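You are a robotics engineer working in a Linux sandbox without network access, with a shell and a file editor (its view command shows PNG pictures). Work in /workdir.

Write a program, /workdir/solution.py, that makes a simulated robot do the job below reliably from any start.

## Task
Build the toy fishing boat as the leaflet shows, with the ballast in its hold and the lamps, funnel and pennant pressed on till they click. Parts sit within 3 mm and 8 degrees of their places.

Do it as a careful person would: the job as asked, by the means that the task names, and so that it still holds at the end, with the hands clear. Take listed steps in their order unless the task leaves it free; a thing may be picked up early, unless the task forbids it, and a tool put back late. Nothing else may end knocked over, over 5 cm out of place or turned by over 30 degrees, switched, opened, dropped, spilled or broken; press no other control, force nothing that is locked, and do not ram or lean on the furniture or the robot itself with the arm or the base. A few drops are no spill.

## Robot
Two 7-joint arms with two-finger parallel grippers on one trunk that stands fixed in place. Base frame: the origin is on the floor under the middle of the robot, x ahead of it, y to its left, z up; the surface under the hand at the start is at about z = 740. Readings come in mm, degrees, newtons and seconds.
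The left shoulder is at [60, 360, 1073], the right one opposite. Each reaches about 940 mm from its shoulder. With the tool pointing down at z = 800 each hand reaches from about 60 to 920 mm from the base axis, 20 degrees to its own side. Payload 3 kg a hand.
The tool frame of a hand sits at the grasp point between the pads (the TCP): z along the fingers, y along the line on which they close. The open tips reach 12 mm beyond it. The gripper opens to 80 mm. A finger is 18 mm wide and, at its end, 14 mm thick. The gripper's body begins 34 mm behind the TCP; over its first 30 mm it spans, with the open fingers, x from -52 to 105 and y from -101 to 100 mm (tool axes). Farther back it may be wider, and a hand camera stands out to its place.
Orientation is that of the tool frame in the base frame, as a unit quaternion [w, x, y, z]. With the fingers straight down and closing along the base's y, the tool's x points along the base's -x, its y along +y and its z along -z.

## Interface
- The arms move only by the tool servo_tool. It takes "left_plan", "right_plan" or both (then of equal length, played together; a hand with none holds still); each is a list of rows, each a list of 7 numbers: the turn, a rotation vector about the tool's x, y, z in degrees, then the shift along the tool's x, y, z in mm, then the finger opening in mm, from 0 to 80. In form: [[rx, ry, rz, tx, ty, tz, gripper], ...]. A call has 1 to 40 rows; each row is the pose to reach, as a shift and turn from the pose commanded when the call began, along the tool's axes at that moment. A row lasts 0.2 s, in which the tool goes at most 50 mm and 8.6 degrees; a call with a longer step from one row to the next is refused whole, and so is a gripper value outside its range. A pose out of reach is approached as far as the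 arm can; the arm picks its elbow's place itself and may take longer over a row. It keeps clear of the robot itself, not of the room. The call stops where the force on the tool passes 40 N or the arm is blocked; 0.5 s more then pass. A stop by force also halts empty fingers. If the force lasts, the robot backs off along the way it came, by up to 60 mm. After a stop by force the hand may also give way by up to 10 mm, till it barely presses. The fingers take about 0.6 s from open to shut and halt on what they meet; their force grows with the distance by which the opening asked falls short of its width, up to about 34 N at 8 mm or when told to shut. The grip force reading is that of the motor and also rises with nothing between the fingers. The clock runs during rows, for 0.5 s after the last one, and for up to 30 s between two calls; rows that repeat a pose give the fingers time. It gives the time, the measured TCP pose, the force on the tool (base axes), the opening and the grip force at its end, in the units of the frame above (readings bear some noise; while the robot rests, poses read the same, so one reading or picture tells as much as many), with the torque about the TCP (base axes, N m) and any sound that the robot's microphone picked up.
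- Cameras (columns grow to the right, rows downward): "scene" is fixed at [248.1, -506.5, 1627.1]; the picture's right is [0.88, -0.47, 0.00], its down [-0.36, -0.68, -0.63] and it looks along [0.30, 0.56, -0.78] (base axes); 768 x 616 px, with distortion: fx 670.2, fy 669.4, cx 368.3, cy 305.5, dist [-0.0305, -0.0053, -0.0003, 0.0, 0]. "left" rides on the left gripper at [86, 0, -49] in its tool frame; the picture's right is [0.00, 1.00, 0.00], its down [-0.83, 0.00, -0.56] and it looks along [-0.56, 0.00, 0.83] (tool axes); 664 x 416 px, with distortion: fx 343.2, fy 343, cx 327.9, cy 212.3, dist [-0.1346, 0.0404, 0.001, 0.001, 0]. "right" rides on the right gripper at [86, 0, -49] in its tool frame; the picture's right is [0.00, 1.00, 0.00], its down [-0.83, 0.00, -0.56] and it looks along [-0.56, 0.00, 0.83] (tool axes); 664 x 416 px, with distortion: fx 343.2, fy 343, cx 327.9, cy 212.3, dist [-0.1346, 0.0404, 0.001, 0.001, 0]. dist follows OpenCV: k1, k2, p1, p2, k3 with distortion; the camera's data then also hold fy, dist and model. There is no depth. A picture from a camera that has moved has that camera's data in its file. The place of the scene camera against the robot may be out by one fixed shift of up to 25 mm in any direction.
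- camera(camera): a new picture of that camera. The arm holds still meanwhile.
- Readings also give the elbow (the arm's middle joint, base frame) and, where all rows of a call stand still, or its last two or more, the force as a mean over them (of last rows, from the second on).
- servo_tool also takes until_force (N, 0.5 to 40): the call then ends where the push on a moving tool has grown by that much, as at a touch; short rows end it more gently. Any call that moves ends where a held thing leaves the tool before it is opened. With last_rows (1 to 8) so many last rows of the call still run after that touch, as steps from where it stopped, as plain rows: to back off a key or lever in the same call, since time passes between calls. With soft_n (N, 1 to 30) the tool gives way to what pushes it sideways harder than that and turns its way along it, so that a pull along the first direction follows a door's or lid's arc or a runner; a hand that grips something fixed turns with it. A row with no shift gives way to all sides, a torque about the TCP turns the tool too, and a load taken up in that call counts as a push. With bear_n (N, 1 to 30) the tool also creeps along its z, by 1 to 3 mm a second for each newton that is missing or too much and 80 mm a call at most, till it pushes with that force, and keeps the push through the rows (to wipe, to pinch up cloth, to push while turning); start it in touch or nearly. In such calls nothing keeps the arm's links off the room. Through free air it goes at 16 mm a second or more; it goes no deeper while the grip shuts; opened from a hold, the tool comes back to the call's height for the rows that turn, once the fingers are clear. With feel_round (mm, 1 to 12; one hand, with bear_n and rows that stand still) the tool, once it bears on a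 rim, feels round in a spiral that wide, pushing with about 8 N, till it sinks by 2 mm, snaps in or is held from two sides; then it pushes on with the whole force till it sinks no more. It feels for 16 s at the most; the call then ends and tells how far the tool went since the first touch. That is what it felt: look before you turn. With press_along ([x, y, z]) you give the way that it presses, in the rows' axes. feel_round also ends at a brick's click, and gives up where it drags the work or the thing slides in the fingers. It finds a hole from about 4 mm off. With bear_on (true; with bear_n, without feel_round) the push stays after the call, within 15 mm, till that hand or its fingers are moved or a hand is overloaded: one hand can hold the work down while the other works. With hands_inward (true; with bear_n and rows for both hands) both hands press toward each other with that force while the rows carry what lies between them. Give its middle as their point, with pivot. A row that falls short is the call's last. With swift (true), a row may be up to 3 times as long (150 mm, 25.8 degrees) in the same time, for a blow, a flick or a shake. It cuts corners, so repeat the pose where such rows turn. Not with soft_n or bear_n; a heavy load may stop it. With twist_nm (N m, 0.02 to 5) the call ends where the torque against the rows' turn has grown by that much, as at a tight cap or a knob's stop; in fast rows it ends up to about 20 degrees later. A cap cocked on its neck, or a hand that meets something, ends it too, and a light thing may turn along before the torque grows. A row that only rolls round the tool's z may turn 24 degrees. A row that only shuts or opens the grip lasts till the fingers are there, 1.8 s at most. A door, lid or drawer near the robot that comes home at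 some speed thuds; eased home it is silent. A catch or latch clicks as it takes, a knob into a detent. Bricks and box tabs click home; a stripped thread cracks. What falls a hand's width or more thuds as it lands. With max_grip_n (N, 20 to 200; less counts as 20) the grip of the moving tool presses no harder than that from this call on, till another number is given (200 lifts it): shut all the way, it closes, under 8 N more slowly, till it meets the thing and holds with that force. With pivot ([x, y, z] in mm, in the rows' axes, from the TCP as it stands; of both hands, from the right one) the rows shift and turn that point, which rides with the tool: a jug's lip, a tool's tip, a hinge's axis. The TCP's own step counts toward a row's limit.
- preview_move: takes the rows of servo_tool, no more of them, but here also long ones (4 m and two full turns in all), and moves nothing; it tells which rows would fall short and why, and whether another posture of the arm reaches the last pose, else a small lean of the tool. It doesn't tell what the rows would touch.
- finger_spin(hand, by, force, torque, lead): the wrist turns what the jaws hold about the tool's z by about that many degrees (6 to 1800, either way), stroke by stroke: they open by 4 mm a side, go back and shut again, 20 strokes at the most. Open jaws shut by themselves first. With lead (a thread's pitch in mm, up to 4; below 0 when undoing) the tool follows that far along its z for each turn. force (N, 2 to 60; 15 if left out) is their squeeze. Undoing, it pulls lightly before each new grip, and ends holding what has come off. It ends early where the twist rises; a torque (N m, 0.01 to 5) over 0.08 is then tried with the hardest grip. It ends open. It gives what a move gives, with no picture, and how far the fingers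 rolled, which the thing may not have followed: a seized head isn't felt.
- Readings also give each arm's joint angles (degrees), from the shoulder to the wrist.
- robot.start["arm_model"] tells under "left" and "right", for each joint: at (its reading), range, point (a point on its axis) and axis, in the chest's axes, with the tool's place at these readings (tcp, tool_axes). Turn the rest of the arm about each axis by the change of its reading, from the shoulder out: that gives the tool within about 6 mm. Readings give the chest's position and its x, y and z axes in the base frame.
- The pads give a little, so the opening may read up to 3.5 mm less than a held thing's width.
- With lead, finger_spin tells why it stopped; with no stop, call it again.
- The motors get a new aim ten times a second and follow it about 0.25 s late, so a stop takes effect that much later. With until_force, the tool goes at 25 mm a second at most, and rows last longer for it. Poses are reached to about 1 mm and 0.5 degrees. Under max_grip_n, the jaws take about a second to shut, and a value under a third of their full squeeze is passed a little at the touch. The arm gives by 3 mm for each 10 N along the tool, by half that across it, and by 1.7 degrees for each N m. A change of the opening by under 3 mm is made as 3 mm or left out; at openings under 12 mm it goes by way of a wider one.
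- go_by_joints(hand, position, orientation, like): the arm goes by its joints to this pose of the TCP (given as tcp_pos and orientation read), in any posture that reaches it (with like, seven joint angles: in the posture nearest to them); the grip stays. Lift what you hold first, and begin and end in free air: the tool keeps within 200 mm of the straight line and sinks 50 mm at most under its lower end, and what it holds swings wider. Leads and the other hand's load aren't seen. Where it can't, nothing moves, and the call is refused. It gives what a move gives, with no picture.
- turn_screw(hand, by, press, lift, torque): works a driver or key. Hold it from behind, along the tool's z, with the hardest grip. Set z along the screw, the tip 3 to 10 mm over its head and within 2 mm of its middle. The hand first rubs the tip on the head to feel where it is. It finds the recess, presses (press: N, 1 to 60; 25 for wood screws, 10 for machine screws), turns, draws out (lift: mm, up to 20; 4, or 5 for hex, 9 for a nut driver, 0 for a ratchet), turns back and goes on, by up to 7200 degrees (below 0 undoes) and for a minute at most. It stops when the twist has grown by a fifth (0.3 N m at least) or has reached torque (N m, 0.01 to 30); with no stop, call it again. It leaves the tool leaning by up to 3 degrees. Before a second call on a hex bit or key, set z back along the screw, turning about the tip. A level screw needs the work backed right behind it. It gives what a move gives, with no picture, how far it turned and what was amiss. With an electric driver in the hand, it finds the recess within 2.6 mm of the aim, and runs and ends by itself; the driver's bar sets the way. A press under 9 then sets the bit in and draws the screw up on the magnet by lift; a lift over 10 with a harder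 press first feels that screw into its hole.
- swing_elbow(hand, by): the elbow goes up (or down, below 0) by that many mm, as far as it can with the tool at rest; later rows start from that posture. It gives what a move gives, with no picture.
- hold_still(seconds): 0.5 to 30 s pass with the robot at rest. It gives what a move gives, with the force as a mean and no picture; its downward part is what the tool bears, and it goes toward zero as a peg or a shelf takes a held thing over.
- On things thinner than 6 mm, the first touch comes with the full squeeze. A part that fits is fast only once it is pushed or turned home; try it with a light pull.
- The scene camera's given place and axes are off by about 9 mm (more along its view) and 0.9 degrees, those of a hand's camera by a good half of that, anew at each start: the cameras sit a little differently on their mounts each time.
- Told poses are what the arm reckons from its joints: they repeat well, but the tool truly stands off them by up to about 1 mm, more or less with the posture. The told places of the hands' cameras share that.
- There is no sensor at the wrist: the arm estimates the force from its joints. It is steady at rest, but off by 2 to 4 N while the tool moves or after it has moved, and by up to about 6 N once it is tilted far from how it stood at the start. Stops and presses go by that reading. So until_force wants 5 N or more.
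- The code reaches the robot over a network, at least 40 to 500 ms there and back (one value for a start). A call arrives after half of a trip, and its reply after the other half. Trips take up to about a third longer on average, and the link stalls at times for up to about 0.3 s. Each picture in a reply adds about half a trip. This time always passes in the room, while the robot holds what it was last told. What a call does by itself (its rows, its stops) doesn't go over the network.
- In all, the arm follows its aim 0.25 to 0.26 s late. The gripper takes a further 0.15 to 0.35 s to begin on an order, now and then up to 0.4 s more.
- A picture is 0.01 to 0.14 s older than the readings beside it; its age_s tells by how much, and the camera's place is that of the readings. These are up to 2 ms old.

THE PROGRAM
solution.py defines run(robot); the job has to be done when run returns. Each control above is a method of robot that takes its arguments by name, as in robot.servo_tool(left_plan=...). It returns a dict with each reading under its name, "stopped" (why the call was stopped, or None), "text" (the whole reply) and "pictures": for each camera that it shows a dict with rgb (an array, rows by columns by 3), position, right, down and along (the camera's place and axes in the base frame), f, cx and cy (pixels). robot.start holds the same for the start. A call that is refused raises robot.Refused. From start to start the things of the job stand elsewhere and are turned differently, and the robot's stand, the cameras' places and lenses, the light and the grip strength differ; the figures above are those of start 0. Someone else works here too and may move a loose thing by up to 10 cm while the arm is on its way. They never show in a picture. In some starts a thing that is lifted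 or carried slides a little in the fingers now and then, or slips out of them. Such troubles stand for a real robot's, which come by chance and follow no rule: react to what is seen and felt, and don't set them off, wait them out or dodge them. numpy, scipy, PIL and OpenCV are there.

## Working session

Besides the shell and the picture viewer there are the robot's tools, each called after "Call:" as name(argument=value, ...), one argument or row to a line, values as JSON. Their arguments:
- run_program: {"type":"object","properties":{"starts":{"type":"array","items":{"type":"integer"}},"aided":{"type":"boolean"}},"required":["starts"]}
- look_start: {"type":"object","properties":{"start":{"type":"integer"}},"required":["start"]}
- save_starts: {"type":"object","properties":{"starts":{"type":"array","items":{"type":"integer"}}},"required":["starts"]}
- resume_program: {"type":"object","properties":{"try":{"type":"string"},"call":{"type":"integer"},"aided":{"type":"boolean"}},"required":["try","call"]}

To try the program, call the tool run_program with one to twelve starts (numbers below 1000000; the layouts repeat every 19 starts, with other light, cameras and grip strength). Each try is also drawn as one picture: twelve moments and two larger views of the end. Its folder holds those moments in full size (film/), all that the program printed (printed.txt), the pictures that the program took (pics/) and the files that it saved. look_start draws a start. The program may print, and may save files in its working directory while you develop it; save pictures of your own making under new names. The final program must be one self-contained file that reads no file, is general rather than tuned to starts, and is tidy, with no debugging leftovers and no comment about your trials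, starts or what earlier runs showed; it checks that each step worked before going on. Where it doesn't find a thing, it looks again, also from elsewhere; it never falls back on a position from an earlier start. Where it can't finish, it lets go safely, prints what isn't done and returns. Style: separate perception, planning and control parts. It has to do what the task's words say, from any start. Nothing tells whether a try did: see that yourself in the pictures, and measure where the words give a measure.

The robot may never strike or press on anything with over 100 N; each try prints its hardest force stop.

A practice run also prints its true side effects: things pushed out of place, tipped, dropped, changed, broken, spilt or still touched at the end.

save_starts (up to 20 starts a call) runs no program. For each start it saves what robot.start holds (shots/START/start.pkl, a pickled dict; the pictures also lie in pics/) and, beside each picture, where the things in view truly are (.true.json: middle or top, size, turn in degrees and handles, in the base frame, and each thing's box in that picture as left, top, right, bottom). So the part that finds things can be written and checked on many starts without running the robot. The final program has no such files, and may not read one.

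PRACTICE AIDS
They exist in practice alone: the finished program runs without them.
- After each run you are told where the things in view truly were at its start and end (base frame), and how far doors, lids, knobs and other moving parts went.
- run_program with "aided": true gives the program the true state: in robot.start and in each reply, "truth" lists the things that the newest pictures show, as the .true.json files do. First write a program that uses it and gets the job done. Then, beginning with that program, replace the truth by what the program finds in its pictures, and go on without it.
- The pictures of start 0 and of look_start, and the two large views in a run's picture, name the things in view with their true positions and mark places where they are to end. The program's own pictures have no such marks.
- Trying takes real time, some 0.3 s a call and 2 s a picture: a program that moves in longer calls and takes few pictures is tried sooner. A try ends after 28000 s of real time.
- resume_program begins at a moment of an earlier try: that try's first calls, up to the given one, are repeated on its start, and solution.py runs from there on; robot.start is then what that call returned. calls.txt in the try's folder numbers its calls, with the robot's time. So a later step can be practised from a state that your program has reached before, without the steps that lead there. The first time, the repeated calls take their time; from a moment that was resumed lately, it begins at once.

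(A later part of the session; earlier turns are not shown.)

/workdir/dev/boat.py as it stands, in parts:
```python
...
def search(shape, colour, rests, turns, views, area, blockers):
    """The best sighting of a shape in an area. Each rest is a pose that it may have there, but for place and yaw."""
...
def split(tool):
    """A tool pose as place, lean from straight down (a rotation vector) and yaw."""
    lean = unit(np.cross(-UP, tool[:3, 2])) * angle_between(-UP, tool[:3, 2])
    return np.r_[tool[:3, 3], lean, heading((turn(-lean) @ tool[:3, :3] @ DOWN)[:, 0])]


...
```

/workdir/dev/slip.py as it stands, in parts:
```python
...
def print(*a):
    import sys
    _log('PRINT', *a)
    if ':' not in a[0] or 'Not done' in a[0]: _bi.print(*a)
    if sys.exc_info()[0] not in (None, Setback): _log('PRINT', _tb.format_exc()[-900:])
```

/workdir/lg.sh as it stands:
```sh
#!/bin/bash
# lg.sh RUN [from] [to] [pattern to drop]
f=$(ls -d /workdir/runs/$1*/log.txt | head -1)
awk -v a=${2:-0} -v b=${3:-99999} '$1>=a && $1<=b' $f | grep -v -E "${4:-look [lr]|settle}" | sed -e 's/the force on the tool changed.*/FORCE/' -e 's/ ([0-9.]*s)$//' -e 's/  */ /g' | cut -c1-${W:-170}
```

```bash
cd /workdir; cat > sl.py <<'E'
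import re,glob,sys
for f in sorted(glob.glob(f'/workdir/runs/{sys.argv[1]}*/log.txt')):
    print('==',f[14:25],end='')
    for l in open(f):
        w=l.split()
        if 'PRINT DROP' in l: print('\n',w[0],re.sub(' +',' ',l.split('DROP')[1].strip()),end='')
        elif 'PRINT' in l and not re.search('slipped|calls|is built',l): print(f' <{w[0]} '+l.split('PRINT')[1].strip()[:70]+'>',end='')
        elif 'find_fallen' in l:
            m=re.search(r'True \[(.*?)\] up \[(.*?)\]( ERR \[(.*?)\] tilt (\S+))?',l)
            print(f" [z{float(m[1].split()[2]):.0f} "+(f"t{m[5]} e{max(abs(float(x)) for x in m[4].split()):.0f}" if m[3] else 'no truth')+']' if m else ' [-]',end='')
        elif re.search(r'== .* final False',l): print(' m',end='')
    print()
E
python3 sl.py 032
```

```text
== 032_start0/ m
 60 starboard lamp 17 23 [ 422. -320. 827.] [z747 t90/90 e1] m m m
 180 net drum 1 14 [699. 320. 774.] [z740 t0/0 e0] m m
 263 funnel 2 24 [525. 448. 808.] [z752 t90/90 e1] m
 315 wheelhouse 4 17 [668. 345. 905.] [-] [z740 t0/0 e1] m
 392 roof lamp 18 24 [400. 35. 799.] [z747 t89/90 e1] m
 458 mast 1 18 [ 651. -166. 874.] [-] [-] <485 mast: it is not to be seen> [-] [z750 t90/89 e605] <509 mast: there is no way to take it> [-] [-] <534 mast: it is not to be seen> [-] [-] <561 mast: it is not to be seen> <561 GAVE UP mast> <562 Not done: mast, lookout tub, pennant>
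== 032_start1/
 45 ballast 0 24 [473. -15. 806.] [z740 t0/0 e2] <61 ballast: it is not where it was> [z740 t0/0 e2] m
 96 starboard lamp 7 24 [439. 138. 774.] [z740 t0/0 e1] m
 138 port lamp 13 24 [421. 23. 923.] [z747 t90/90 e1] m
 198 hatch cover 7 22 [ 694. -230. 863.] [-] [z740 t0/0 e2]
 274 lifebuoy 1 20 [736. 158. 798.] [z740 t0/0 e2] m m
 340 funnel 8 22 [390. 37. 808.] [z752 t90/90 e2] m
 396 wheelhouse 9 16 [642. 71. 905.] [-] [z766 t180/180 e2] m m m m
 508 roof 12 19 [607. 78. 901.] [z818 t37/36 e1] m m
 578 roof lamp 15 24 [430. -93. 775.] [z740 t0/0 e1]
 618 mast 9 17 [ 672. -175. 893.] [z746 t90/89 e2] m
 665 lookout tub 4 23 [ 544. -264. 776.] [z740 t0/0 e1] m
 715 pennant 5 23 [ 624. -296. 774.] [-] [z749 t99/99 e1] m
== 032_start11 m m m
 104 port lamp 0 8 [ 536. -315. 817.] [z747 t88/90 e2] m
 171 net drum 17 24 [503. 145. 806.] [z740 t45/0 e2] m
 215 lifebuoy 13 24 [752. 59. 848.] [z740 t0/0 e2]
 255 deck house 15 24 [554. 187. 908.] [z740 t0/0 e2] m
 303 funnel 17 24 [ 582. -137. 845.] [z752 t87/90 e2] m
 379 roof 18 24 [686. 28. 902.] [z740 t180/0 e2] m m
 432 roof lamp 10 23 [ 648. -327. 774.] [z747 t90/90 e1] m m
 526 pennant 3 9 [ 672. -416. 773.] [z749 t99/99 e1] m
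== 032_start12
 52 ballast 0 16 [ 556. -259. 785.] [-] [z740 t0/0 e1] m m m
 148 port lamp 0 24 [772. 86. 856.] [z804 t90/90 e70] m m m
 216 hatch cover 12 24 [ 646. -211. 784.] [z740 t0/0 e0]
 284 deck house 1 16 [684. 370. 883.] [-] [z740 t0/0 e1] m m
 360 funnel 18 24 [452. 118. 789.] [z752 t90/90 e1] m m
 477 roof lamp 14 20 [621. 4. 905.] [z747 t90/90 e1] m m m
 583 pennant 2 21 [765. -28. 883.] [z759 t99/99 e226] <593 pennant: there is no way to take it> [z750 t99/0 e69] <601 pennant: there is no way to take it> [z749 t99/99 e2] m m
== 032_start18 <55 ballast: it is not seen on its seat> [-] [-] <84 ballast: it is not to be seen> [-] [-] <112 ballast: it is not to be seen> [-] [-] <136 ballast: it is not to be seen> [-] [-] <161 ballast: it is not to be seen> <161 GAVE UP ballast> m <168 starboard lamp: it is not where it was> [-] [z747 t90/90 e0] m
 220 starboard lamp 14 24 [ 527. -297. 802.] [z747 t90/90 e0] m m <252 starboard lamp: the right arm was stopped: stopped in row 3 (right han> [z747 t90/90 e1] m <267 starboard lamp: the left arm was stopped: stopped in row 3 (left hand)> [z747 t90/90 e2] m <279 starboard lamp: it is not where it was> <279 GAVE UP starboard lamp> m
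 290 port lamp 0 24 [804. 45. 847.] [-] [z747 t90/90 e0] m <348 port lamp: the boat is not where it was> [z740 t0/0 e1] <369 port lamp: the boat is not where it was> [z740 t0/0 e1] <389 port lamp: the boat is not where it was> [z740 t0/0 e1] <410 port lamp: the boat is not where it was> <410 GAVE UP port lamp>
 417 net drum 12 24 [748. 241. 781.] [z740 t45/0 e1] <446 net drum: the boat is not where it was> [z740 t45/0 e0] <473 net drum: the boat is not where it was> [z740 t45/0 e1] <498 net drum: the boat is not where it was> [z740 t45/0 e1] <522 net drum: the boat is not where it was> <522 GAVE UP net drum>
 533 lifebuoy 2 8 [690. 105. 847.] [-] [-] <563 lifebuoy: it is not to be seen> [z740 t0/0 e12] <570 lifebuoy: there is no way to take it> [-] [-] <594 lifebuoy: it is not to be seen> [-] [-] <621 lifebuoy: it is not to be seen> <621 GAVE UP lifebuoy> <637 deck house: the boat is not where it was> [z764 t0/180 e1] <643 deck house: there is no way to take it> [z764 t0/180 e0] <649 deck house: there is no way to take it> [z764 t0/180 e1] <655 deck house: there is no way to take it> [z764 t0/180 e1] <661 deck house: there is no way to take it> <661 GAVE UP deck house> <680 mast: the boat is not where it was> [z748 t0/0 e8]
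 696 mast 4 14 [ 636. -332. 927.] <699 mast: the boat is not where it was> [z746 t90/90 e1] <710 mast: there is no way to take it> [z746 t90/90 e1] <721 mast: there is no way to take it> [z746 t90/90 e1] <744 mast: the boat is not where it was> <744 GAVE UP mast> <748 Not done: ballast, starboard lamp, port lamp, hatch cover, net drum, l>
== 032_start3/ <54 ballast: it is not seen on its seat> [-] [-] <78 ballast: it is not to be seen> [-] [-] <102 ballast: it is not to be seen> [-] [-] <126 ballast: it is not to be seen> [-] [-] <150 ballast: it is not to be seen> <150 GAVE UP ballast> m <153 starboard lamp: it is not where it was> [-] [-] <184 starboard lamp: it is not to be seen> [-] <202 starboard lamp: it is not to be seen> [-] <220 starboard lamp: it is not to be seen> [-] <239 starboard lamp: it is not to be seen> <239 GAVE UP starboard lamp> m <241 port lamp: it is not where it was> [-] [-] <265 port lamp: it is not to be seen> [-] <284 port lamp: it is not to be seen> [-] <303 port lamp: it is not to be seen> [-] <321 port lamp: it is not to be seen> <321 GAVE UP port lamp>
 335 net drum 8 14 [633. 62. 891.] [z750 t0/0 e1] <351 net drum: it is not where it was> [z750 t0/0 e1] <378 net drum: the boat is not where it was> [z740 t0/0 e1] <396 net drum: it is not where it was> [-] [z740 t135/0 e1] <441 net drum: the boat is not where it was> <441 GAVE UP net drum>
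 449 lifebuoy 4 23 [453. 166. 774.] [z740 t0/0 e1] <480 lifebuoy: the boat is not where it was> [z740 t0/0 e1] <505 lifebuoy: the boat is not where it was> [z740 t0/0 e1] <533 lifebuoy: the boat is not where it was> [z740 t0/0 e1] <554 lifebuoy: the fingers met something on the way down> <554 GAVE UP lifebuoy>
 565 deck house 0 16 [680. 280. 856.] [-] [z764 t0/180 e1] <596 deck house: there is no way to take it> [z740 t0/0 e1] <618 deck house: the boat is not where it was> [z740 t0/0 e1] <639 deck house: the boat is not where it was> [z740 t0/0 e1] <660 deck house: the boat is not where it was> <660 GAVE UP deck house> <663 mast: it is not where it was> [-] [-] <688 mast: it is not to be seen> [-] <706 mast: it is not to be seen> [-] <724 mast: it is not to be seen> [-] <744 mast: it is not to be seen> <744 GAVE UP mast> <745 Not done: ballast, starboard lamp, port lamp, hatch cover, net drum, l>
```

```bash
cd /workdir; W=200 ./lg.sh 032_start3 0 62 "look|settle|servo|route" | cut -c1-200; echo; W=200 ./lg.sh 032_start18 0 62 "look|settle|servo|route|note_loose"
```

```text
 32 76.0 swing l 0 [612.1, 2.2, 955.4] F [0.1, 0.6, -0.7] w 80.1 q [ 10 28 27 100 -15 55 -48] el 288 left hand out of reach, approached as far as the arm can: row 1
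 34 80.5 calibrate None [609.58 -50.3 797.23] -90.02 [array([ 2.98, -1.09, -12.27, -0.26, -0.07, 0.24]), array([ 3.44, -2.94, -0.37, 0.04, -0.24, -0.37])]
 34 80.5 note_loose deck house True e0.86 c0.94 [655.09 258.76 739.94] up 1.0
 34 80.5 note_loose hatch cover True e0.71 c0.93 [ 701.61 -429.65 739.96] up 1.0
 34 80.5 note_loose net drum True e0.84 c0.74 [741.8 87.11 739.98] up 1.0
 34 80.5 note_loose wheelhouse True e0.77 c0.99 [529.36 258.74 739.97] up 1.0
 34 80.5 note_loose roof True e0.64 c0.99 [730.11 11.39 739.98] up 1.0
 34 80.5 note_loose ballast True e0.83 c0.93 [ 525.33 -331.83 740.06] up 1.0
 34 80.5 note_loose mast True e0.78 c0.85 [ 729.65 -277.86 747.99] up 1.0
 34 80.5 note_loose funnel True e0.83 c0.78 [478.93 -29.14 751.96] up 0.0
 34 80.5 note_loose lifebuoy True e0.70 c0.75 [453.51 164.51 739.96] up 1.0
 34 80.5 note_loose pennant True e0.54 c0.90 [401.04 -31.9 749.28] up -0.2
 34 80.5 note_loose starboard lamp True e0.77 c0.87 [ 880.73 -274.44 747. ] up 0.0
 34 80.5 note_loose port lamp True e0.47 c0.87 [ 640.74 -376.47 746.99] up 0.0
 34 80.5 note_loose roof lamp True e0.73 c0.92 [ 440.98 -171.15 747. ] up -0.0
 34 80.5 next_move == ballast right cost 5.4 w5.8 [ 525.3 -331.8 763.7] y-154 t-12 > [ 609.5 -117.3 792.8] y90 t-12 final True
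 39 130.5 recognise ballast True [ 525.97 -331.97 740.05] ERR [-0.03 0.03 0.05] tilt 0/0 yaw 26.0/26
 41 132.7 recognise ballast True [ 525.93 -331.92 739.94] ERR [-0.06 0.09 -0.06] tilt 0/0 yaw 26.0/26
 47 148.3 find_in_hand ballast e0.81 GERR [-0.45 -0.54 -0.2 ] tilt 0/0 yaw -90.0/-90 change [-0.09 -0.01 0.02] [-0.04 0. -0.17] ERR [-0.44 -0.44 -0.2 ] tilt 0/0 yaw -90.0/-90
 47 148.3 track_boat True [609.45 -50.28 796.92] -90.04 
 49 150.4 find_in_hand ballast e0.80 GERR [-0.63 -0.53 -0.18] tilt 0/0 yaw -90.0/-90 change [ 0.15 -0. -0. ] [-0.03 -0. -0.15] ERR [-0.63 -0.67 -0.21] tilt 0/0 yaw -90.0/-90
 49 150.4 track_boat True [609.43 -50.32 796.88] -90.04 
 51 172.5 insert ballast True [-1.19 -0.96 -0.39]
 54 181.1 track_boat False [609.43 -50.32 796.88] -90.04 
 54 181.1 confirm ballast False e0.04 off [ 1.66 5.04 0.01 0. 0. -0.68] ERR [ 5.38 10.68 -45.12] tilt 7/0 yaw -90.0/-90
 54 181.1 PRINT ballast: it is not seen on its seat
 60 199.7 track_boat False [609.43 -50.32 796.88] -90.04 
 60 199.7 confirm ballast False e0.02 off [10.25 5.59 -0.01 0. -0. 3.56] ERR [ 36.38 98.68 -172.12] tilt 22/0 yaw -111.0/-90
 60 199.7 note_loose ballast False e0.00 c0.00 [0. 0. 0.] up 1.0
 60 199.7 find_fallen ballast False 

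 23 46.4 swing r 0 [661.4, -55.1, 954.5] F [0.2, -0.3, -0.5] w 80.0 q [ 7 31 23 96 -14 57 -55] el -298 right hand out of reach, approached as far as the arm can: row 1
 33 73.6 swing l 0 [660.6, 53.4, 955.4] F [0.2, 0.7, 1.4] w 80.0 q [ 8 31 23 96 -14 57 -55] el 299 left hand out of reach, approached as far as the arm can: row 1
 35 77.9 calibrate None [660.06 -0.47 797.23] -90.04 [array([-0.03, -1.67, -3.35, 0.31, 0.35, 0.13]), array([-0.22, 2.26, 5.61, -0.16, 0.17, -0.18])]
 35 77.9 next_move == ballast right cost 3.6 w5.8 [ 795.8 -350.4 763.6] y-18 t-12 > [660. -67.5 792.9] y90 t-12 final True
 40 123.5 recognise ballast True [ 795.76 -350.66 739.91] ERR [-0.24 -0.66 -0.09] tilt 0/0 yaw -18.0/-18
 42 125.4 recognise ballast True [ 795.87 -350.64 739.92] ERR [-0.13 -0.64 -0.08] tilt 0/0 yaw -18.0/-18
 48 141.9 find_in_hand ballast e0.72 GERR [-0.45 -0.63 -0.03] tilt 0/0 yaw 90.0/90 change [ 0.05 -0.01 -0. ] [ 0.01 -0. 0.08] ERR [-0.44 -0.68 -0.03] tilt 0/0 yaw 90.0/90
 48 141.9 track_boat True [659.71 -0.34 796.92] -89.97 
 50 143.7 find_in_hand ballast e0.71 GERR [-0.61 -0.61 -0.79] tilt 0/0 yaw 90.0/90 change [ 0.24 0.01 -0.05] [-0. -0. -0.01] ERR [-0.61 -0.86 -0.79] tilt 0/0 yaw 90.0/90
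 50 143.7 track_boat True [659.76 -0.47 796.85] -89.97 
 52 150.9 insert ballast True [ 1.14 0.7 -0.35]
 55 159.3 track_boat False [659.76 -0.47 796.85] -89.97 
 55 159.3 confirm ballast False e0.03 off [-6.28 0.65 0. -0. -0. -1.33] ERR [ -1.2 12.53 -45.14] tilt 12/0 yaw 90.0/90
 55 159.3 PRINT ballast: it is not seen on its seat
 56 161.2 swing r 0 [660.6, -76.4, 841.1] F [-3.6, 1.3, -7.5] w 13.1 q [ 7 37 18 105 1 36 -71] el -303 right hand out of reach, approached as far as the arm can: row 1
 62 179.5 swing r 0 [665.8, -63.0, 990.7] F [-1.8, 0.3, -9.1] w 11.5 q [12 46 18 62 -1 96 27] el -274 right hand out of reach, approached as far as the arm can: row 1
```

```bash
cd /workdir && ls && wc -l src/*.py && cat src/4_planning.py
```

```text
build.sh
data
dev
dev_common.py
ed.py
exp1.py
exp2.py
exp3.py
exp4.py
fit0.py
geo0.py
hull0.py
hull1.py
lg.sh
lib0.py
lib1.py
mont.py
mos.py
parts0.py
pics
run_survey.py
runs
shots
sl.py
sm.sh
solution.py
src
start0
t1.py
t10.py
t11.py
t12.py
t13.py
t14.py
t15.py
t16.py
t17.py
t18.py
t19.py
t2.py
t20.py
t21.py
t22.py
t23.py
t24.py
t25.py
t26.py
t27.py
t3.py
t30.py
t31.py
t32.py
t33.py
t34.py
t4.py
t5.py
t6.py
t7.py
t8.py
t9.py
v
   238 src/1_geometry.py
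   260 src/2_kit.py
   576 src/3_perception.py
   506 src/4_planning.py
   109 src/5_control.py
   318 src/6_job.py
  2007 total
# ======================================================================================
# Planning
# ======================================================================================

SIDES = {'left': 1, 'right': -1}
LOOK_HEIGHTS = (105.0, 35.0)    # how far from a part the hand stops to look at it
GAPS = (14.0, 8.0, 3.6)         # how much wider than a part the fingers open, if there is room
STEEP_TILTS = (-33, -29, -24, 40, 46, 51)   # of the hand, to take a part that is to be turned upright
# Where to try for a seat, one after another, along the tool's x and y. The camera tells x less well.
PECKS = ((0, 0), (0, 0), (0.8, 0), (-0.8, 0), (0, 0.7), (0, -0.7), (1.6, 0), (-1.6, 0),
         (0.9, 0.8), (-0.9, -0.8), (0.9, -0.8), (-0.9, 0.8), (2.4, 0), (-2.4, 0))


class Kinematics:
    """One arm's joints, from the robot's model of it."""

    def __init__(self, model, chest):
        self.at, self.limits = np.array(model['at']), np.array(model['range']).T
        self.points, self.axes = apply(chest, model['point']), unit(np.array(model['axis']) @ chest[:3, :3].T)
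        self.tool = chest @ pose(model['tcp'], np.array(model['tool_axes']).T)
        self.natural = np.array([0.0, 10, 0, 115, 0, 60, -45])

    def forward(self, joints):
        """For each row of joint angles: the tool's pose, and each joint's point and axis."""
        frames, points, axes = np.tile(np.eye(4), (len(joints), 1, 1)), [], []
        for point, axis, angles in zip(self.points, self.axes, np.radians(joints - self.at).T[..., None, None]):
            points.append(frames[:, :3, :3] @ point + frames[:, :3, 3]), axes.append(frames[:, :3, :3] @ axis)
            screw = np.zeros((4, 4))
            screw[:3, :3] = [[0, -axis[2], axis[1]], [axis[2], 0, -axis[0]], [-axis[1], axis[0], 0]]
            screw[:3, 3] = -screw[:3, :3] @ point
            frames = frames @ (np.eye(4) + np.sin(angles) * screw + (1 - np.cos(angles)) * (screw @ screw))
        return frames @ self.tool, np.stack(points, 1), np.stack(axes, 1)

    def step(self, joints, goals, eagerness):
        """Joint angles nearer to the goals, and how far off they were."""
        tools, points, axes = self.forward(joints)
        error = np.c_[(goals[:, :3, 3] - tools[:, :3, 3]) / 5, turn_of(goals[:, :3, :3] @ tools[:, :3, :3].swapaxes(1, 2))]
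        levers = np.concatenate([np.radians(np.cross(axes, tools[:, None, :3, 3] - points)) / 5, axes], 2)
        eager = levers * eagerness[:, None]
        change = (eager @ np.linalg.solve(levers.swapaxes(1, 2) @ eager + 0.002 * np.eye(6), error[..., None]))[..., 0]
        return joints + change / np.maximum(1, abs(change[:, :6]).max(1, keepdims=True) / 25), norm(error, axis=1)

    def strain(self, joints):
        """A cost for being near the joints' limits, the stretched arm and the straight wrist; inf beyond them."""
        low, high = np.maximum(self.limits[0] + 5, [-999, -999, -999, 25, -999, 14, -999]), self.limits[1] - 5
        room = np.minimum(joints - low, high - joints)
        return np.where(room.min(1) > 0, (np.maximum(1 - room / [20, 15, 20, 25, 30, 15, 25], 0) ** 2).sum(1) * 4, np.inf)

    def solve(self, goals):
        """Natural postures for the tool's poses, and their strain."""
        joints = np.tile(self.natural, (len(goals), 1))
        for _ in range(20):
            joints, error = self.step(joints, goals, np.array([1, 1, 0.5, 1, 1, 1, 20]))
            joints[:, 3:] = np.clip(joints[:, 3:], [8, -170, 5, -999], [178, 170, 180, 999])
        joints[:, 6] = self.natural[6] + wrap(joints[:, 6] - self.natural[6])
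        return joints, np.where(error < 0.5, self.strain(joints), np.inf)

    def follow(self, path, joints):
        """The postures that the arm goes through on a path; None if it can't, or if its wrist would flip."""
        postures = [np.array(joints, float)]
        for tool in path:
            joints = postures[-1][None]
            for _ in range(3):
                joints, error = self.step(joints, tool[None], np.array([1, 1, 1, 1, 1, 1, 2]))
            if error[0] > 1 or joints[0, 5] < min(8, postures[0][5] - 1):
                return None
            postures.append(joints[0])
        return np.array(postures[1:])

    def balls(self, joints):
        """Balls that cover forearm and wrist, as rows of middle and radius."""
        tools, points, axes = self.forward(joints)
        elbow, wrist, flange = points[:, 3], points[:, 5], tools[:, :3, 3] - 207 * tools[:, :3, 2]
        middles = [(elbow + share * (wrist - elbow), 62) for share in np.linspace(0, 1, 9)]
        middles += [(wrist + 30 * side * axes[:, 5], 58) for side in (-1, 1)] + [((wrist + flange) / 2, 52)]
        middles += [(tools[:, :3, 3] - back * tools[:, :3, 2], 50) for back in (125, 165, 207, 260)]
        return np.vstack([np.c_[middle, np.full(len(middle), radius)] for middle, radius in middles])


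def hand_boxes(shut, opened):
    """The hand's half at y > 0, its fingers swept between two openings: ranges of x, y and z, and room to keep."""
    a, b = shut / 2, opened / 2
    return np.array([(-9, 9, a, b + 14, 7, 12, 0.6), (-9, 9, a, b + 14, -8, 7, 0.8), (-9, 9, a + 2, b + 20, -18, -8, 1.2),
                     (-10, 10, a + 8, b + 26, -34, -18, 1.5), (-19, 19, -1, 101, -62, -34, 2.5),
                     (-22, 22, -1, 101, -105, -62, 3), (-32, 32, -1, 92, -147, -105, 5), (-52, -19, -1, 17, -80, -45, 3),
                     (20, 82, -1, 6, -95, -66, 4), (73, 96, -1, 15, -80, -48.5, 3), (96, 106, -1, 15, -74, -59, 4)])


class Surroundings:
    """Tells how much room there is between the robot and a cloud of obstacles over the table."""
    PLENTY = 25.0

    def __init__(self, obstacles, caution=1.0):
        self.points, self.extra, self.caution = obstacles[:, :3], obstacles[:, 3] * caution, caution
        self.tree = cKDTree(self.points)

    def for_hand(self, tool, shut, opened):
        """The room of each of the hand's boxes."""
        boxes = hand_boxes(shut, opened)
        middles, halves = (boxes[:, 1:6:2] + boxes[:, 0:6:2]) / 2, (boxes[:, 1:6:2] - boxes[:, 0:6:2]) / 2
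        near = np.array(self.tree.query_ball_point(apply(tool, (0, 0, -70)), 150, return_sorted=False), int)
        local = (self.points[near] - tool[:3, 3]) @ tool[:3, :3]
        local[:, 1] = abs(local[:, 1])
        close = (local[:, 2] < 12 + self.PLENTY) & (local[:, 0] > -85) & ((local[:, 1] < 50) | (abs(local[:, 0]) < 60))
        gaps = norm(np.maximum(abs(local[close, None] - middles) - halves, 0), axis=2) - self.extra[near[close], None]
        up = np.array([tool[2, 0], -abs(tool[2, 1]), tool[2, 2]])
        heights = tool[2, 3] + middles @ up - halves @ abs(up) - TABLE_Z
        return np.minimum((gaps - boxes[:, 6]).min(0, initial=self.PLENTY), heights - boxes[:, 6])

    def for_balls(self, balls):
        distances, nearest = self.tree.query(balls[:, :3], distance_upper_bound=balls[:, 3].max() + 2 * self.PLENTY)
        gaps = np.minimum(distances - np.r_[self.extra, 0][nearest], balls[:, 2] - TABLE_Z) - balls[:, 3]
        return gaps.min(initial=self.PLENTY)


@dataclass(eq=False)
class Move:
    """One pick and put."""
    side: str
    part: Part
    grip: Grip
    span: float                 # the part's width between the fingers before they turn it
    hold: np.ndarray            # the part's pose in the tool's frame
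    start: np.ndarray           # the part's poses before and after
    cost: float
    goal: np.ndarray = None
    final: bool = False
    gripped: np.ndarray = None  # the hold as it was when the fingers shut

    @property
    def pick(self):
        return self.start @ inv(self.hold)

    @property
    def put(self):
        return self.goal @ inv(self.hold)

    def over(self, height, offset=(0, 0)):
        """The tool's pose with the part so far from its goal along its own z, and offset along the tool's x and y."""
        return self.goal @ pose(height * UP) @ inv(self.hold) @ pose((*offset, 0))

    @property
    def carry(self):
        """The tool's poses between which the part is carried."""
        return (raised(self.pick, 34 if self.part.name == 'mast' else 20),
                self.over(self.part.lead + 22) if self.final else raised(self.put, 20))

    @property
    def load(self):
        return apply(self.hold, self.part.shape.cloud[::7])

    @cached_property
    def approach(self):
        """Poses that the hand passes near the pick, or near the put once that is chosen: the nearest first."""
        if self.goal is None:
            return [backed(self.pick, distance) for distance in (0, 12, 35, 70, LOOK_HEIGHTS[0])]
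        heights = np.linspace(0, 50 + self.part.lead * self.final, 5)
        return [backed(self.put, distance) for distance in (0, 20, 50)] + [raised(self.put, h) for h in heights[1:]]


def elbow_swing(joints):
    """How far the elbow is swung out of the upright plane through shoulder and wrist, as a sine."""
    return abs(np.sin(np.radians(joints[..., 1])) * np.sin(np.radians(joints[..., 2])))


def backed(tool, distance):
    return tool @ pose((0, 0, -distance))


def upright(placed):
    return bool(placed[2, 2] > 0.85)


def differs(part, a, b):
    """Whether two poses of a part are so far apart that a plan for one won't do for the other."""
    shift = norm(apply(a, part.shape.middle) - apply(b, part.shape.middle))
    return shift > 8 or norm(turn_of(a @ inv(b))) > 10


def centred(hold, grip):
    """The hold once the fingers have pushed the part to their middle."""
    return pose((0, -apply(hold, grip.point)[1], 0)) @ hold


def looking_at(point, yaw, tilt, distance):
    """The tool's pose from which its camera sees a point straight ahead."""
    return pose(point, aim(yaw, tilt)) @ pose(-apply(CAMERA_MOUNT, (0, 0, distance)))


def closing_lines(grip, placed, fine):
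    """The lines on which the fingers may shut at a grip, both ways round, if they are level enough."""
    axis = placed[:3, :3] @ (grip.across or grip.around)
    if grip.across:
        lines = [axis, -axis]
    else:
        first = placed[:3, 0] if abs(axis[2]) > 0.99 else unit(np.cross(axis, UP))
        lines = [turn(angle * axis) @ first for angle in np.arange(0, 360, 7.5 if fine else 15)]
    return [line for line in lines if abs(line[2]) < 0.65]


def picks(part, placed, tilts, skews=(0,), rises=(0,), asides=(0,), fine=False):
    """The ways to take a part where it rests. Fingers that come askew turn it a little as they shut."""
    bottom = max(apply(placed, part.shape.corners)[:, 2].min(), TABLE_Z)
    for rank, grip in enumerate(part.grips):
        point, lines = apply(placed, grip.point), closing_lines(grip, placed, fine)
        floors = [(UP, point[2] - bottom)] + [(placed[:3, 2], grip.point[2] - grip.floor)] * upright(placed)
        all_round = not grip.across and abs(placed[2, :3] @ grip.around) > 0.9
        for line, tilt, skew, rise, aside in product(lines, tilts, (0,) if all_round else skews, rises, asides):
            up = unit(UP - line * line[2])
            axes = np.array([np.cross(up, line), line, -up]).T @ rot('y', tilt)
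            tips = (9, (grip.width + GAPS[1]) / 2 + 14, 12)
            lift = rise + max(0, *((1.5 + abs(normal @ axes) @ tips - room) / (normal @ up) for normal, room in floors))
            skew /= 2 if grip.across else 1
            offset = lift * up + aside * np.cross(up, line)
            if abs(offset @ axes[:, 2]) < 10 and abs(offset @ axes[:, 0]) < 7.2 and not (aside and all_round):
                start = pose(point, rot('z', skew)) @ pose(-point) @ placed
                hold = inv(pose(point + offset, axes)) @ placed
                span = (grip.width + 18 * np.sin(np.radians(abs(skew)))) / np.cos(np.radians(skew))
                cost = 0.3 * rank + 5 * abs(line[2]) + abs(skew) / 8 + rise / 3 + abs(aside) / 3
                yield from ((Move(side, part, grip, span, hold, start, cost), tilt) for side in SIDES)


def split(tool):
    """A tool pose as place, lean from straight down (a rotation vector) and yaw."""
    lean = unit(np.cross(-UP, tool[:3, 2])) * angle_between(-UP, tool[:3, 2])
    return np.r_[tool[:3, 3], lean, heading((turn(-lean) @ tool[:3, :3] @ DOWN)[:, 0])]


def through(stations, step=30.0):
    """Tool poses along straight legs between stations, which are given as split() gives them."""
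    path = []
    for a, b in zip(stations, stations[1:]):
        rows = int(np.ceil(max(norm((b - a)[:3]) / step, (norm((b - a)[3:6]) + abs(b[6] - a[6])) / 7)))
        path += [pose(v[:3], turn(v[3:6]) @ aim(v[6])) for v in np.linspace(a, b, rows + 1)[1:]]
    return path


def ways(first, last, shoulder, low):
    """Lists of stations between two, the lowest first. Low ways keep near the table till they have to climb."""
    def station(place, height, turned):
        return np.r_[place[:2], height, turned[3:]]

    top, distance = max(first[2], last[2]), norm((first - last)[:2])
    for rise, stop in product((0, 25), (80, 130, 190)) if low and last[2] > first[2] + 25 else ():
        foot = last + (first - last) * min(stop / max(distance, 1), 1)
        yield [first, station(first, first[2] + rise, first), station(foot, first[2] + rise, last),
               station(foot, top + rise, last), station(last, top + rise, last), last]
    for rise, pull in ((0, 0), (20, 0), (40, 0), (70, 0), (35, 70), (110, 0), (80, 130), (150, 70), (200, 150)):
        tops = [station(end[:2] + pull * unit(shoulder[:2] - end[:2]), top + rise, end) for end in (first, last)]
        yield [first] + tops + [last]
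    for rise, pull in ((15, 0), (60, 0), (120, 0), (120, 100)):
        tops = [station(end[:2] + pull * unit(shoulder[:2] - end[:2]), top + rise, end) for end in (first, last)]
        yield [first, tops[0]] + [end * (1, 1, 1, 0, 0, 0, 1) for end in tops] + [tops[1], last]
    for height, pull in product(np.arange(min(first[2], last[2]), top - 20, 45), (0, 90)):
        yield [first] + [station(end[:2] + pull * unit(shoulder[:2] - end[:2]), height, end) for end in (first, last)] + [last]


@dataclass
class Route:
    path: list
    room: float
    within_limits: bool     # whether the joints keep well within their limits
    elbow_up: bool

    @property
    def easy(self):
        return self.within_limits and self.elbow_up


class Planner:
    """Chooses how to move a part, and the hand's way through the air."""

    def __init__(self, kinematics, scene):
        self.kinematics, self.scene = kinematics, scene
        self.parked = {side: self.parked_arm(side) for side in SIDES}
        self.failures = []      # the parts, sides and tool poses of picks and puts that have not worked

    @staticmethod
    def parking(side):
        return pose((420, 430 * SIDES[side], 1180), aim(0))

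    @staticmethod
    def twisted(joints):
        return elbow_swing(joints) > 0.2 or abs(joints[2]) > 50 or abs(joints[4]) > 110 or joints[5] < 5

    @staticmethod
    def overlooks(side, round_number):
        """Tool poses from which the camera sees this side's half of the table, other ones in each of three rounds."""
        places = {'left': ((430, 350), (690, 350), (670, 130), (430, 110)),
                  'right': ((430, -280), (690, -280), (660, -60), (430, -20))}
        dx, dy, yaw, tilt = ((0, 0, 0, 15), (-20, 90, 25, 5), (10, 30, -35, 20))[round_number % 3]
        return [pose((x + dx, y + dy * SIDES[side], 1070), aim(yaw * SIDES[side], tilt)) for x, y in places[side]]

    def hull_views(self, side):
        return self.reachable(side, [looking_at(self.scene.hull[:3, 3], yaw * SIDES[side], tilt, 250)
                                     for yaw, tilt in ((45, -10), (-90, 0), (-170, 30))], np.inf)

    def views_around(self, side, point):
        """A few tool poses from which the camera sees the table around a point: from above and from two sides."""
        return [tool for tilts, yaws in (((25, 10, -5), (0, -60, 60)), ((0, 15, -15), (-70, -110, -40)), ((0, 15, -15), (70, 110, 40)))
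                for tool in self.reachable(side, [looking_at(np.r_[point[:2], TABLE_Z], yaw, tilt, 330)
                                                  for tilt, yaw in product(tilts, yaws)], 5)[:1]]

    def reachable(self, side, tools, most_strain):
        room, strains = self.surroundings(side), self.kinematics[side].solve(np.array(tools))[1]
        return [tool for tool, strain in zip(tools, strains) if strain < most_strain and room.for_hand(tool, 0, 80).min() > 15]

    def parked_arm(self, side):
        """Points around this arm as it stands when it is parked."""
        kinematics = self.kinematics[side]
        tools, points, _ = kinematics.forward(kinematics.solve(self.parking(side)[None])[0])
        bends = [*points[0, 1:6:2], backed(tools[0], 70)[:3, 3]]
        spine = np.vstack([np.linspace(a, b, 8) for a, b in zip(bends, bends[1:])])
        around = unit(np.array([way for way in product((-1, 0, 1), repeat=3) if any(way)], float))
        return (spine[:, None] + 112 * around).reshape(-1, 3)

    def surroundings(self, side, without=None, caution=1.0):
        other = self.parked['left' if side == 'right' else 'right']
        return Surroundings(np.r_[self.scene.obstacles(without), np.c_[other, np.zeros(len(other))]], caution)

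    def next_move(self, part):
        """The move that fits the part, or else the first of those that make that possible."""
        for caution in (1.0, 0.3):
            rooms = {side: self.surroundings(side, part.shape, caution) for side in SIDES}
            move = self.first_move(part, self.scene.loose[part], rooms)
            if move:
                return move
        return None

    def first_move(self, part, placed, rooms, may_shift=True):
        """Fits an upright part and stands up a lying one; shifts it first where that is much the easier way."""
        ready = upright(placed) or part.name == 'mast'
        best = self.completed((self.fittings if ready else self.erections)(part, placed, rooms), rooms)
        if may_shift and (best is None or best.cost > (10 if upright(placed) else 18)):
            shift = self.completed(self.shifts(part, placed, rooms), rooms)
            if shift and (best is None or shift.cost < best.cost):
                return shift
        return best

    def completed(self, moves, rooms):
        """The best of the first few moves, with the cost of what has to follow it."""
        best = None
        for move in islice(moves, 8):
            if best and best.cost < move.cost + (9 if upright(move.goal) else 15):
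                break
            if not self.has_ways(move, rooms[move.side]):
                continue
            if move.final:
                return move
            after = self.first_move(move.part, move.part.settled(move.goal), rooms, False)
            if after and (best is None or move.cost + after.cost + 2 < best.cost):
                best = replace(move, cost=move.cost + after.cost + 2)
        return best

    def has_ways(self, move, room):
        """Whether the hand can get from its parking place to the pick, and with the part to the put."""
        parking, (lifted, arrived) = self.parking(move.side), move.carry
        parked, picking = self.kinematics[move.side].solve(np.array([parking, lifted]))[0]
        legs = ((parking, parked, backed(move.pick, LOOK_HEIGHTS[0]), move.span + GAPS[0], None),
                (lifted, picking, arrived, move.span, move.load))
        routes = (self.route(move.side, *leg, room) for leg in legs)
        return all(route and (route.within_limits or room.caution < 1) for route in routes)

    def fittings(self, part, placed, rooms):
        yaws = np.arange(0, 360, 360 / (part.turns or 24))
        goals = [(self.scene.seat(part) @ pose(axes=rot('z', yaw)), 0) for yaw in yaws]
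        moves = [replace(move, final=True, cost=move.cost + abs(tilt) / 9)
                 for move, tilt in picks(part, placed, (0, 12, -12, 24, -24) if upright(placed) else STEEP_TILTS, rises=(0, 3))]
        return self.cheapest(moves, lambda move: goals, rooms)

    def erections(self, part, placed, rooms):
        """Moves that stand a lying part up, or lay an inverted one down: the fingers turn it, and it drops the rest."""
        spots, inverted = self.spots(part, placed), placed[2, 2] < -0.95

        def goals(move):
            erect = np.degrees(np.arctan2(move.hold[0, 2], -move.hold[2, 2]))
            erect -= np.sign(erect) * 90 * inverted
            shorts = np.arange(0, (12 if inverted else part.topple) + 1, 4)
            tilts = [(erect - np.sign(erect) * short, 4.4 * (short / part.topple) ** 2) for short in shorts]
            return [(raised(on_table(part, aim(yaw, tilt) @ move.hold[:3, :3], spot), 1.5), cost + detour)
                    for (tilt, cost), (spot, detour), yaw in product(tilts, spots, range(0, 360, 30)) if -34 < tilt < 53]

        return self.cheapest([move for move, _ in picks(part, placed, STEEP_TILTS) if abs(move.hold[1, 2]) < 0.2], goals, rooms)

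    def shifts(self, part, placed, rooms):
        """Moves that lay a part, as it rests, where it is easier to reach. The mast stands only in its block."""
        goals = self.layings(part, placed)
        if rooms['left'].caution < 1:
            takes = picks(part, placed, range(-32, 50, 8), range(-30, 31, 10), (0, 3, 6), (0, -5, 5), fine=True)
        else:
            takes = picks(part, placed, (0, 15, -15, 30, -30, 42), (0, -12, 12, -24, 24), asides=(0, -4, 4))
        moves = [replace(move, cost=move.cost + abs(tilt) / 12) for move, tilt in takes]
        return self.cheapest([] if part.name == 'mast' and upright(placed) else moves, lambda move: goals, rooms)

    def layings(self, part, placed):
        """Poses on the table in which the part has about the same side up as now, each with a cost."""
        axes = part.settled(placed)[:3, :3]
        return [(on_table(part, rot('z', yaw) @ axes, spot), detour)
                for (spot, detour), yaw in product(self.spots(part, placed), range(0, 360, 45))]

    def way_out(self, move, tool):
        """A move that puts a held part back on the table."""
        rooms = {move.side: self.surroundings(move.side, caution=0.3)}
        moves = [replace(move, goal=goal, cost=cost, final=False) for goal, cost in self.layings(move.part, tool @ move.hold)]
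        return next(self.cheapest(moves, None, rooms), None)

    def spots(self, part, placed):
        """A few free places on the table that are in easy reach, each with a cost."""
        grid = np.array(list(product(range(380, 640, 35), self.scene.hull[1, 3] + np.arange(-420, 421, 35))))
        room = cKDTree(self.scene.obstacles(part.shape)[::3, :2]).query(grid)[0] - norm(part.shape.corners[:, :2], axis=1).max()
        ways = norm(grid - placed[:2, 3], axis=1) + norm(grid - self.scene.seat(part)[:2, 3], axis=1)
        costs = ways / 400 + np.maximum(130 - room, 0) / 30 + np.maximum(430 - grid[:, 0], 0) / 60
        costs, chosen = np.where(room > 35, costs, np.inf), []
        while len(chosen) < 4 and costs.min() < np.inf:
            chosen.append((grid[costs.argmin()], costs.min()))
            costs[norm(grid - chosen[-1][0], axis=1) < 110] = np.inf
        return [(spot, cost - chosen[0][1]) for spot, cost in chosen]

    def cheapest(self, moves, goals, rooms):
        """Whole moves that the arms can make, the cheapest first; picks are given their goals as they come up."""
        queue, order, expanded = [], count(), set()

        def enter(batch):
            for side, kinematics in self.kinematics.items():
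                own = [move for move in batch if move.side == side]
                if own:
                    joints, strains = kinematics.solve(np.array([move.approach[i] for move in own for i in (0, 2, -1)]))
                    for move, postures, strain in zip(own, joints.reshape(-1, 3, 7), strains.reshape(-1, 3) @ (0.6, 0.15, 0.25)):
                        heappush(queue, (move.cost + strain + self.misgivings(move), next(order), move, postures))

        enter(moves)
        while queue and queue[0][0] < np.inf:
            cost, _, move, postures = heappop(queue)
            spins = move.part.turns == 0 and upright(move.start)
            kind = (move.side, move.grip, tuple((move.hold[:3, 2] if spins else move.hold.ravel()).round(1)))
            if move.goal is None and kind in expanded:
                continue
            if postures is not None:
                heappush(queue, (cost + self.tightness(move, postures, rooms[move.side]), next(order), move, None))
            elif move.goal is None:
                expanded.add(kind)
                enter([replace(move, goal=goal, cost=cost + extra) for goal, extra in goals(move)])
            else:
                yield replace(move, cost=cost)

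    def misgivings(self, move):
        """A cost for reaching across to the other arm's side, and for what has failed before."""
        tool = move.approach[0]
        failed = sum(part is move.part and side == move.side and norm((tool - other)[:3, 3]) < 15
                     and norm(turn_of(tool @ inv(other))) < 25 for part, side, other in self.failures)
        return max(-SIDES[move.side] * tool[1, 3] - 120, 0) / 50 + 2.5 * failed

    def tightness(self, move, postures, room):
        """A cost for little room at the move's pick or put and on the way there; inf if there is none."""
        width, passed = move.grip.width, move.approach
        sunk = move.goal is not None and move.final and move.part.seat[2] < -10
        opened = move.span + (GAPS[2] if sunk or room.caution < 1 else GAPS[1])
        least = np.r_[room.for_hand(passed[0], width, opened), room.for_balls(self.kinematics[move.side].balls(postures))]
        least[-1] -= 8 * room.caution
        for tool in passed[1:]:
            if least.min() > 0:
                least[:-1] = np.minimum(least[:-1], room.for_hand(tool, width, opened))
        if least.min() > 0 and move.goal is None:
            own = Surroundings(np.c_[apply(move.start, move.part.shape.cloud), np.zeros(len(move.part.shape.cloud))])
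            least = least * min(own.for_hand(tool, width + 3, opened).min() > 0 for tool in passed[:3])
        if least.min() <= 0:
            return np.inf
        return 3 * max(1 - least[1:4].min() / 4, 0) ** 2 + 4 * max(1 - least[4:].min() / 10, 0) ** 2

    def opening(self, move, tool, width):
        """How wide the fingers may open around the part, with the tool at this pose."""
        room = self.surroundings(move.side, move.part.shape, 0.3)
        rooms = [np.min([room.for_hand(backed(tool, distance), width, width + gap)[:4] for distance in (0, 15, 35)], 0)
                 for gap in GAPS]
        gap = next(gap for gap, least in zip(GAPS, rooms) if (least > np.minimum(gap / 10, rooms[-1] - 0.2)).all())
        return min(80.0, width + gap)

    def route(self, side, start, joints, goal, opening, load=None, room=None):
        """A way through the air, as low as leaves room; None if there is none. load is a held part's points."""
        kinematics, room, found = self.kinematics[side], room or self.surroundings(side), []

        def room_at(tool):
            least = room.for_hand(tool, 0, opening).min()
            return least if load is None else min(least, room.for_balls(np.c_[apply(tool, load), np.zeros(len(load))]))

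        wanted = min(18 if load is None else 11, room_at(start) - 1, room_at(goal) - 1)
        first, last = split(start), split(goal)
        short_way = wrap(last[6] - first[6])
        for winding in (short_way, short_way - 360 * np.sign(short_way)):
            last[6] = first[6] + winding
            for stations in ways(first, last, kinematics.points[0], low=load is not None):
                path = through(stations) or [goal]
                postures = kinematics.follow(path, joints)
                if postures is None:
                    continue
                if not kinematics.limits[0, 6] < postures[-1, 6] < kinematics.limits[1, 6]:
                    break
                least = min([wanted, room.for_balls(kinematics.balls(postures))] + [room_at(tool) for tool in path])
                bent = postures[:, 3].min() > min(45, joints[3], postures[-1, 3]) - 5
                route = Route(path, least, bent and kinematics.strain(postures[len(path) // 4:]).max() < np.inf,
                              elbow_swing(postures).max() < 0.42)
                if least == wanted and route.easy:
                    return route
                if least > min(wanted - 1, 3):
                    found.append(route)
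        return max(found, key=lambda route: (route.within_limits, route.room), default=None)
```

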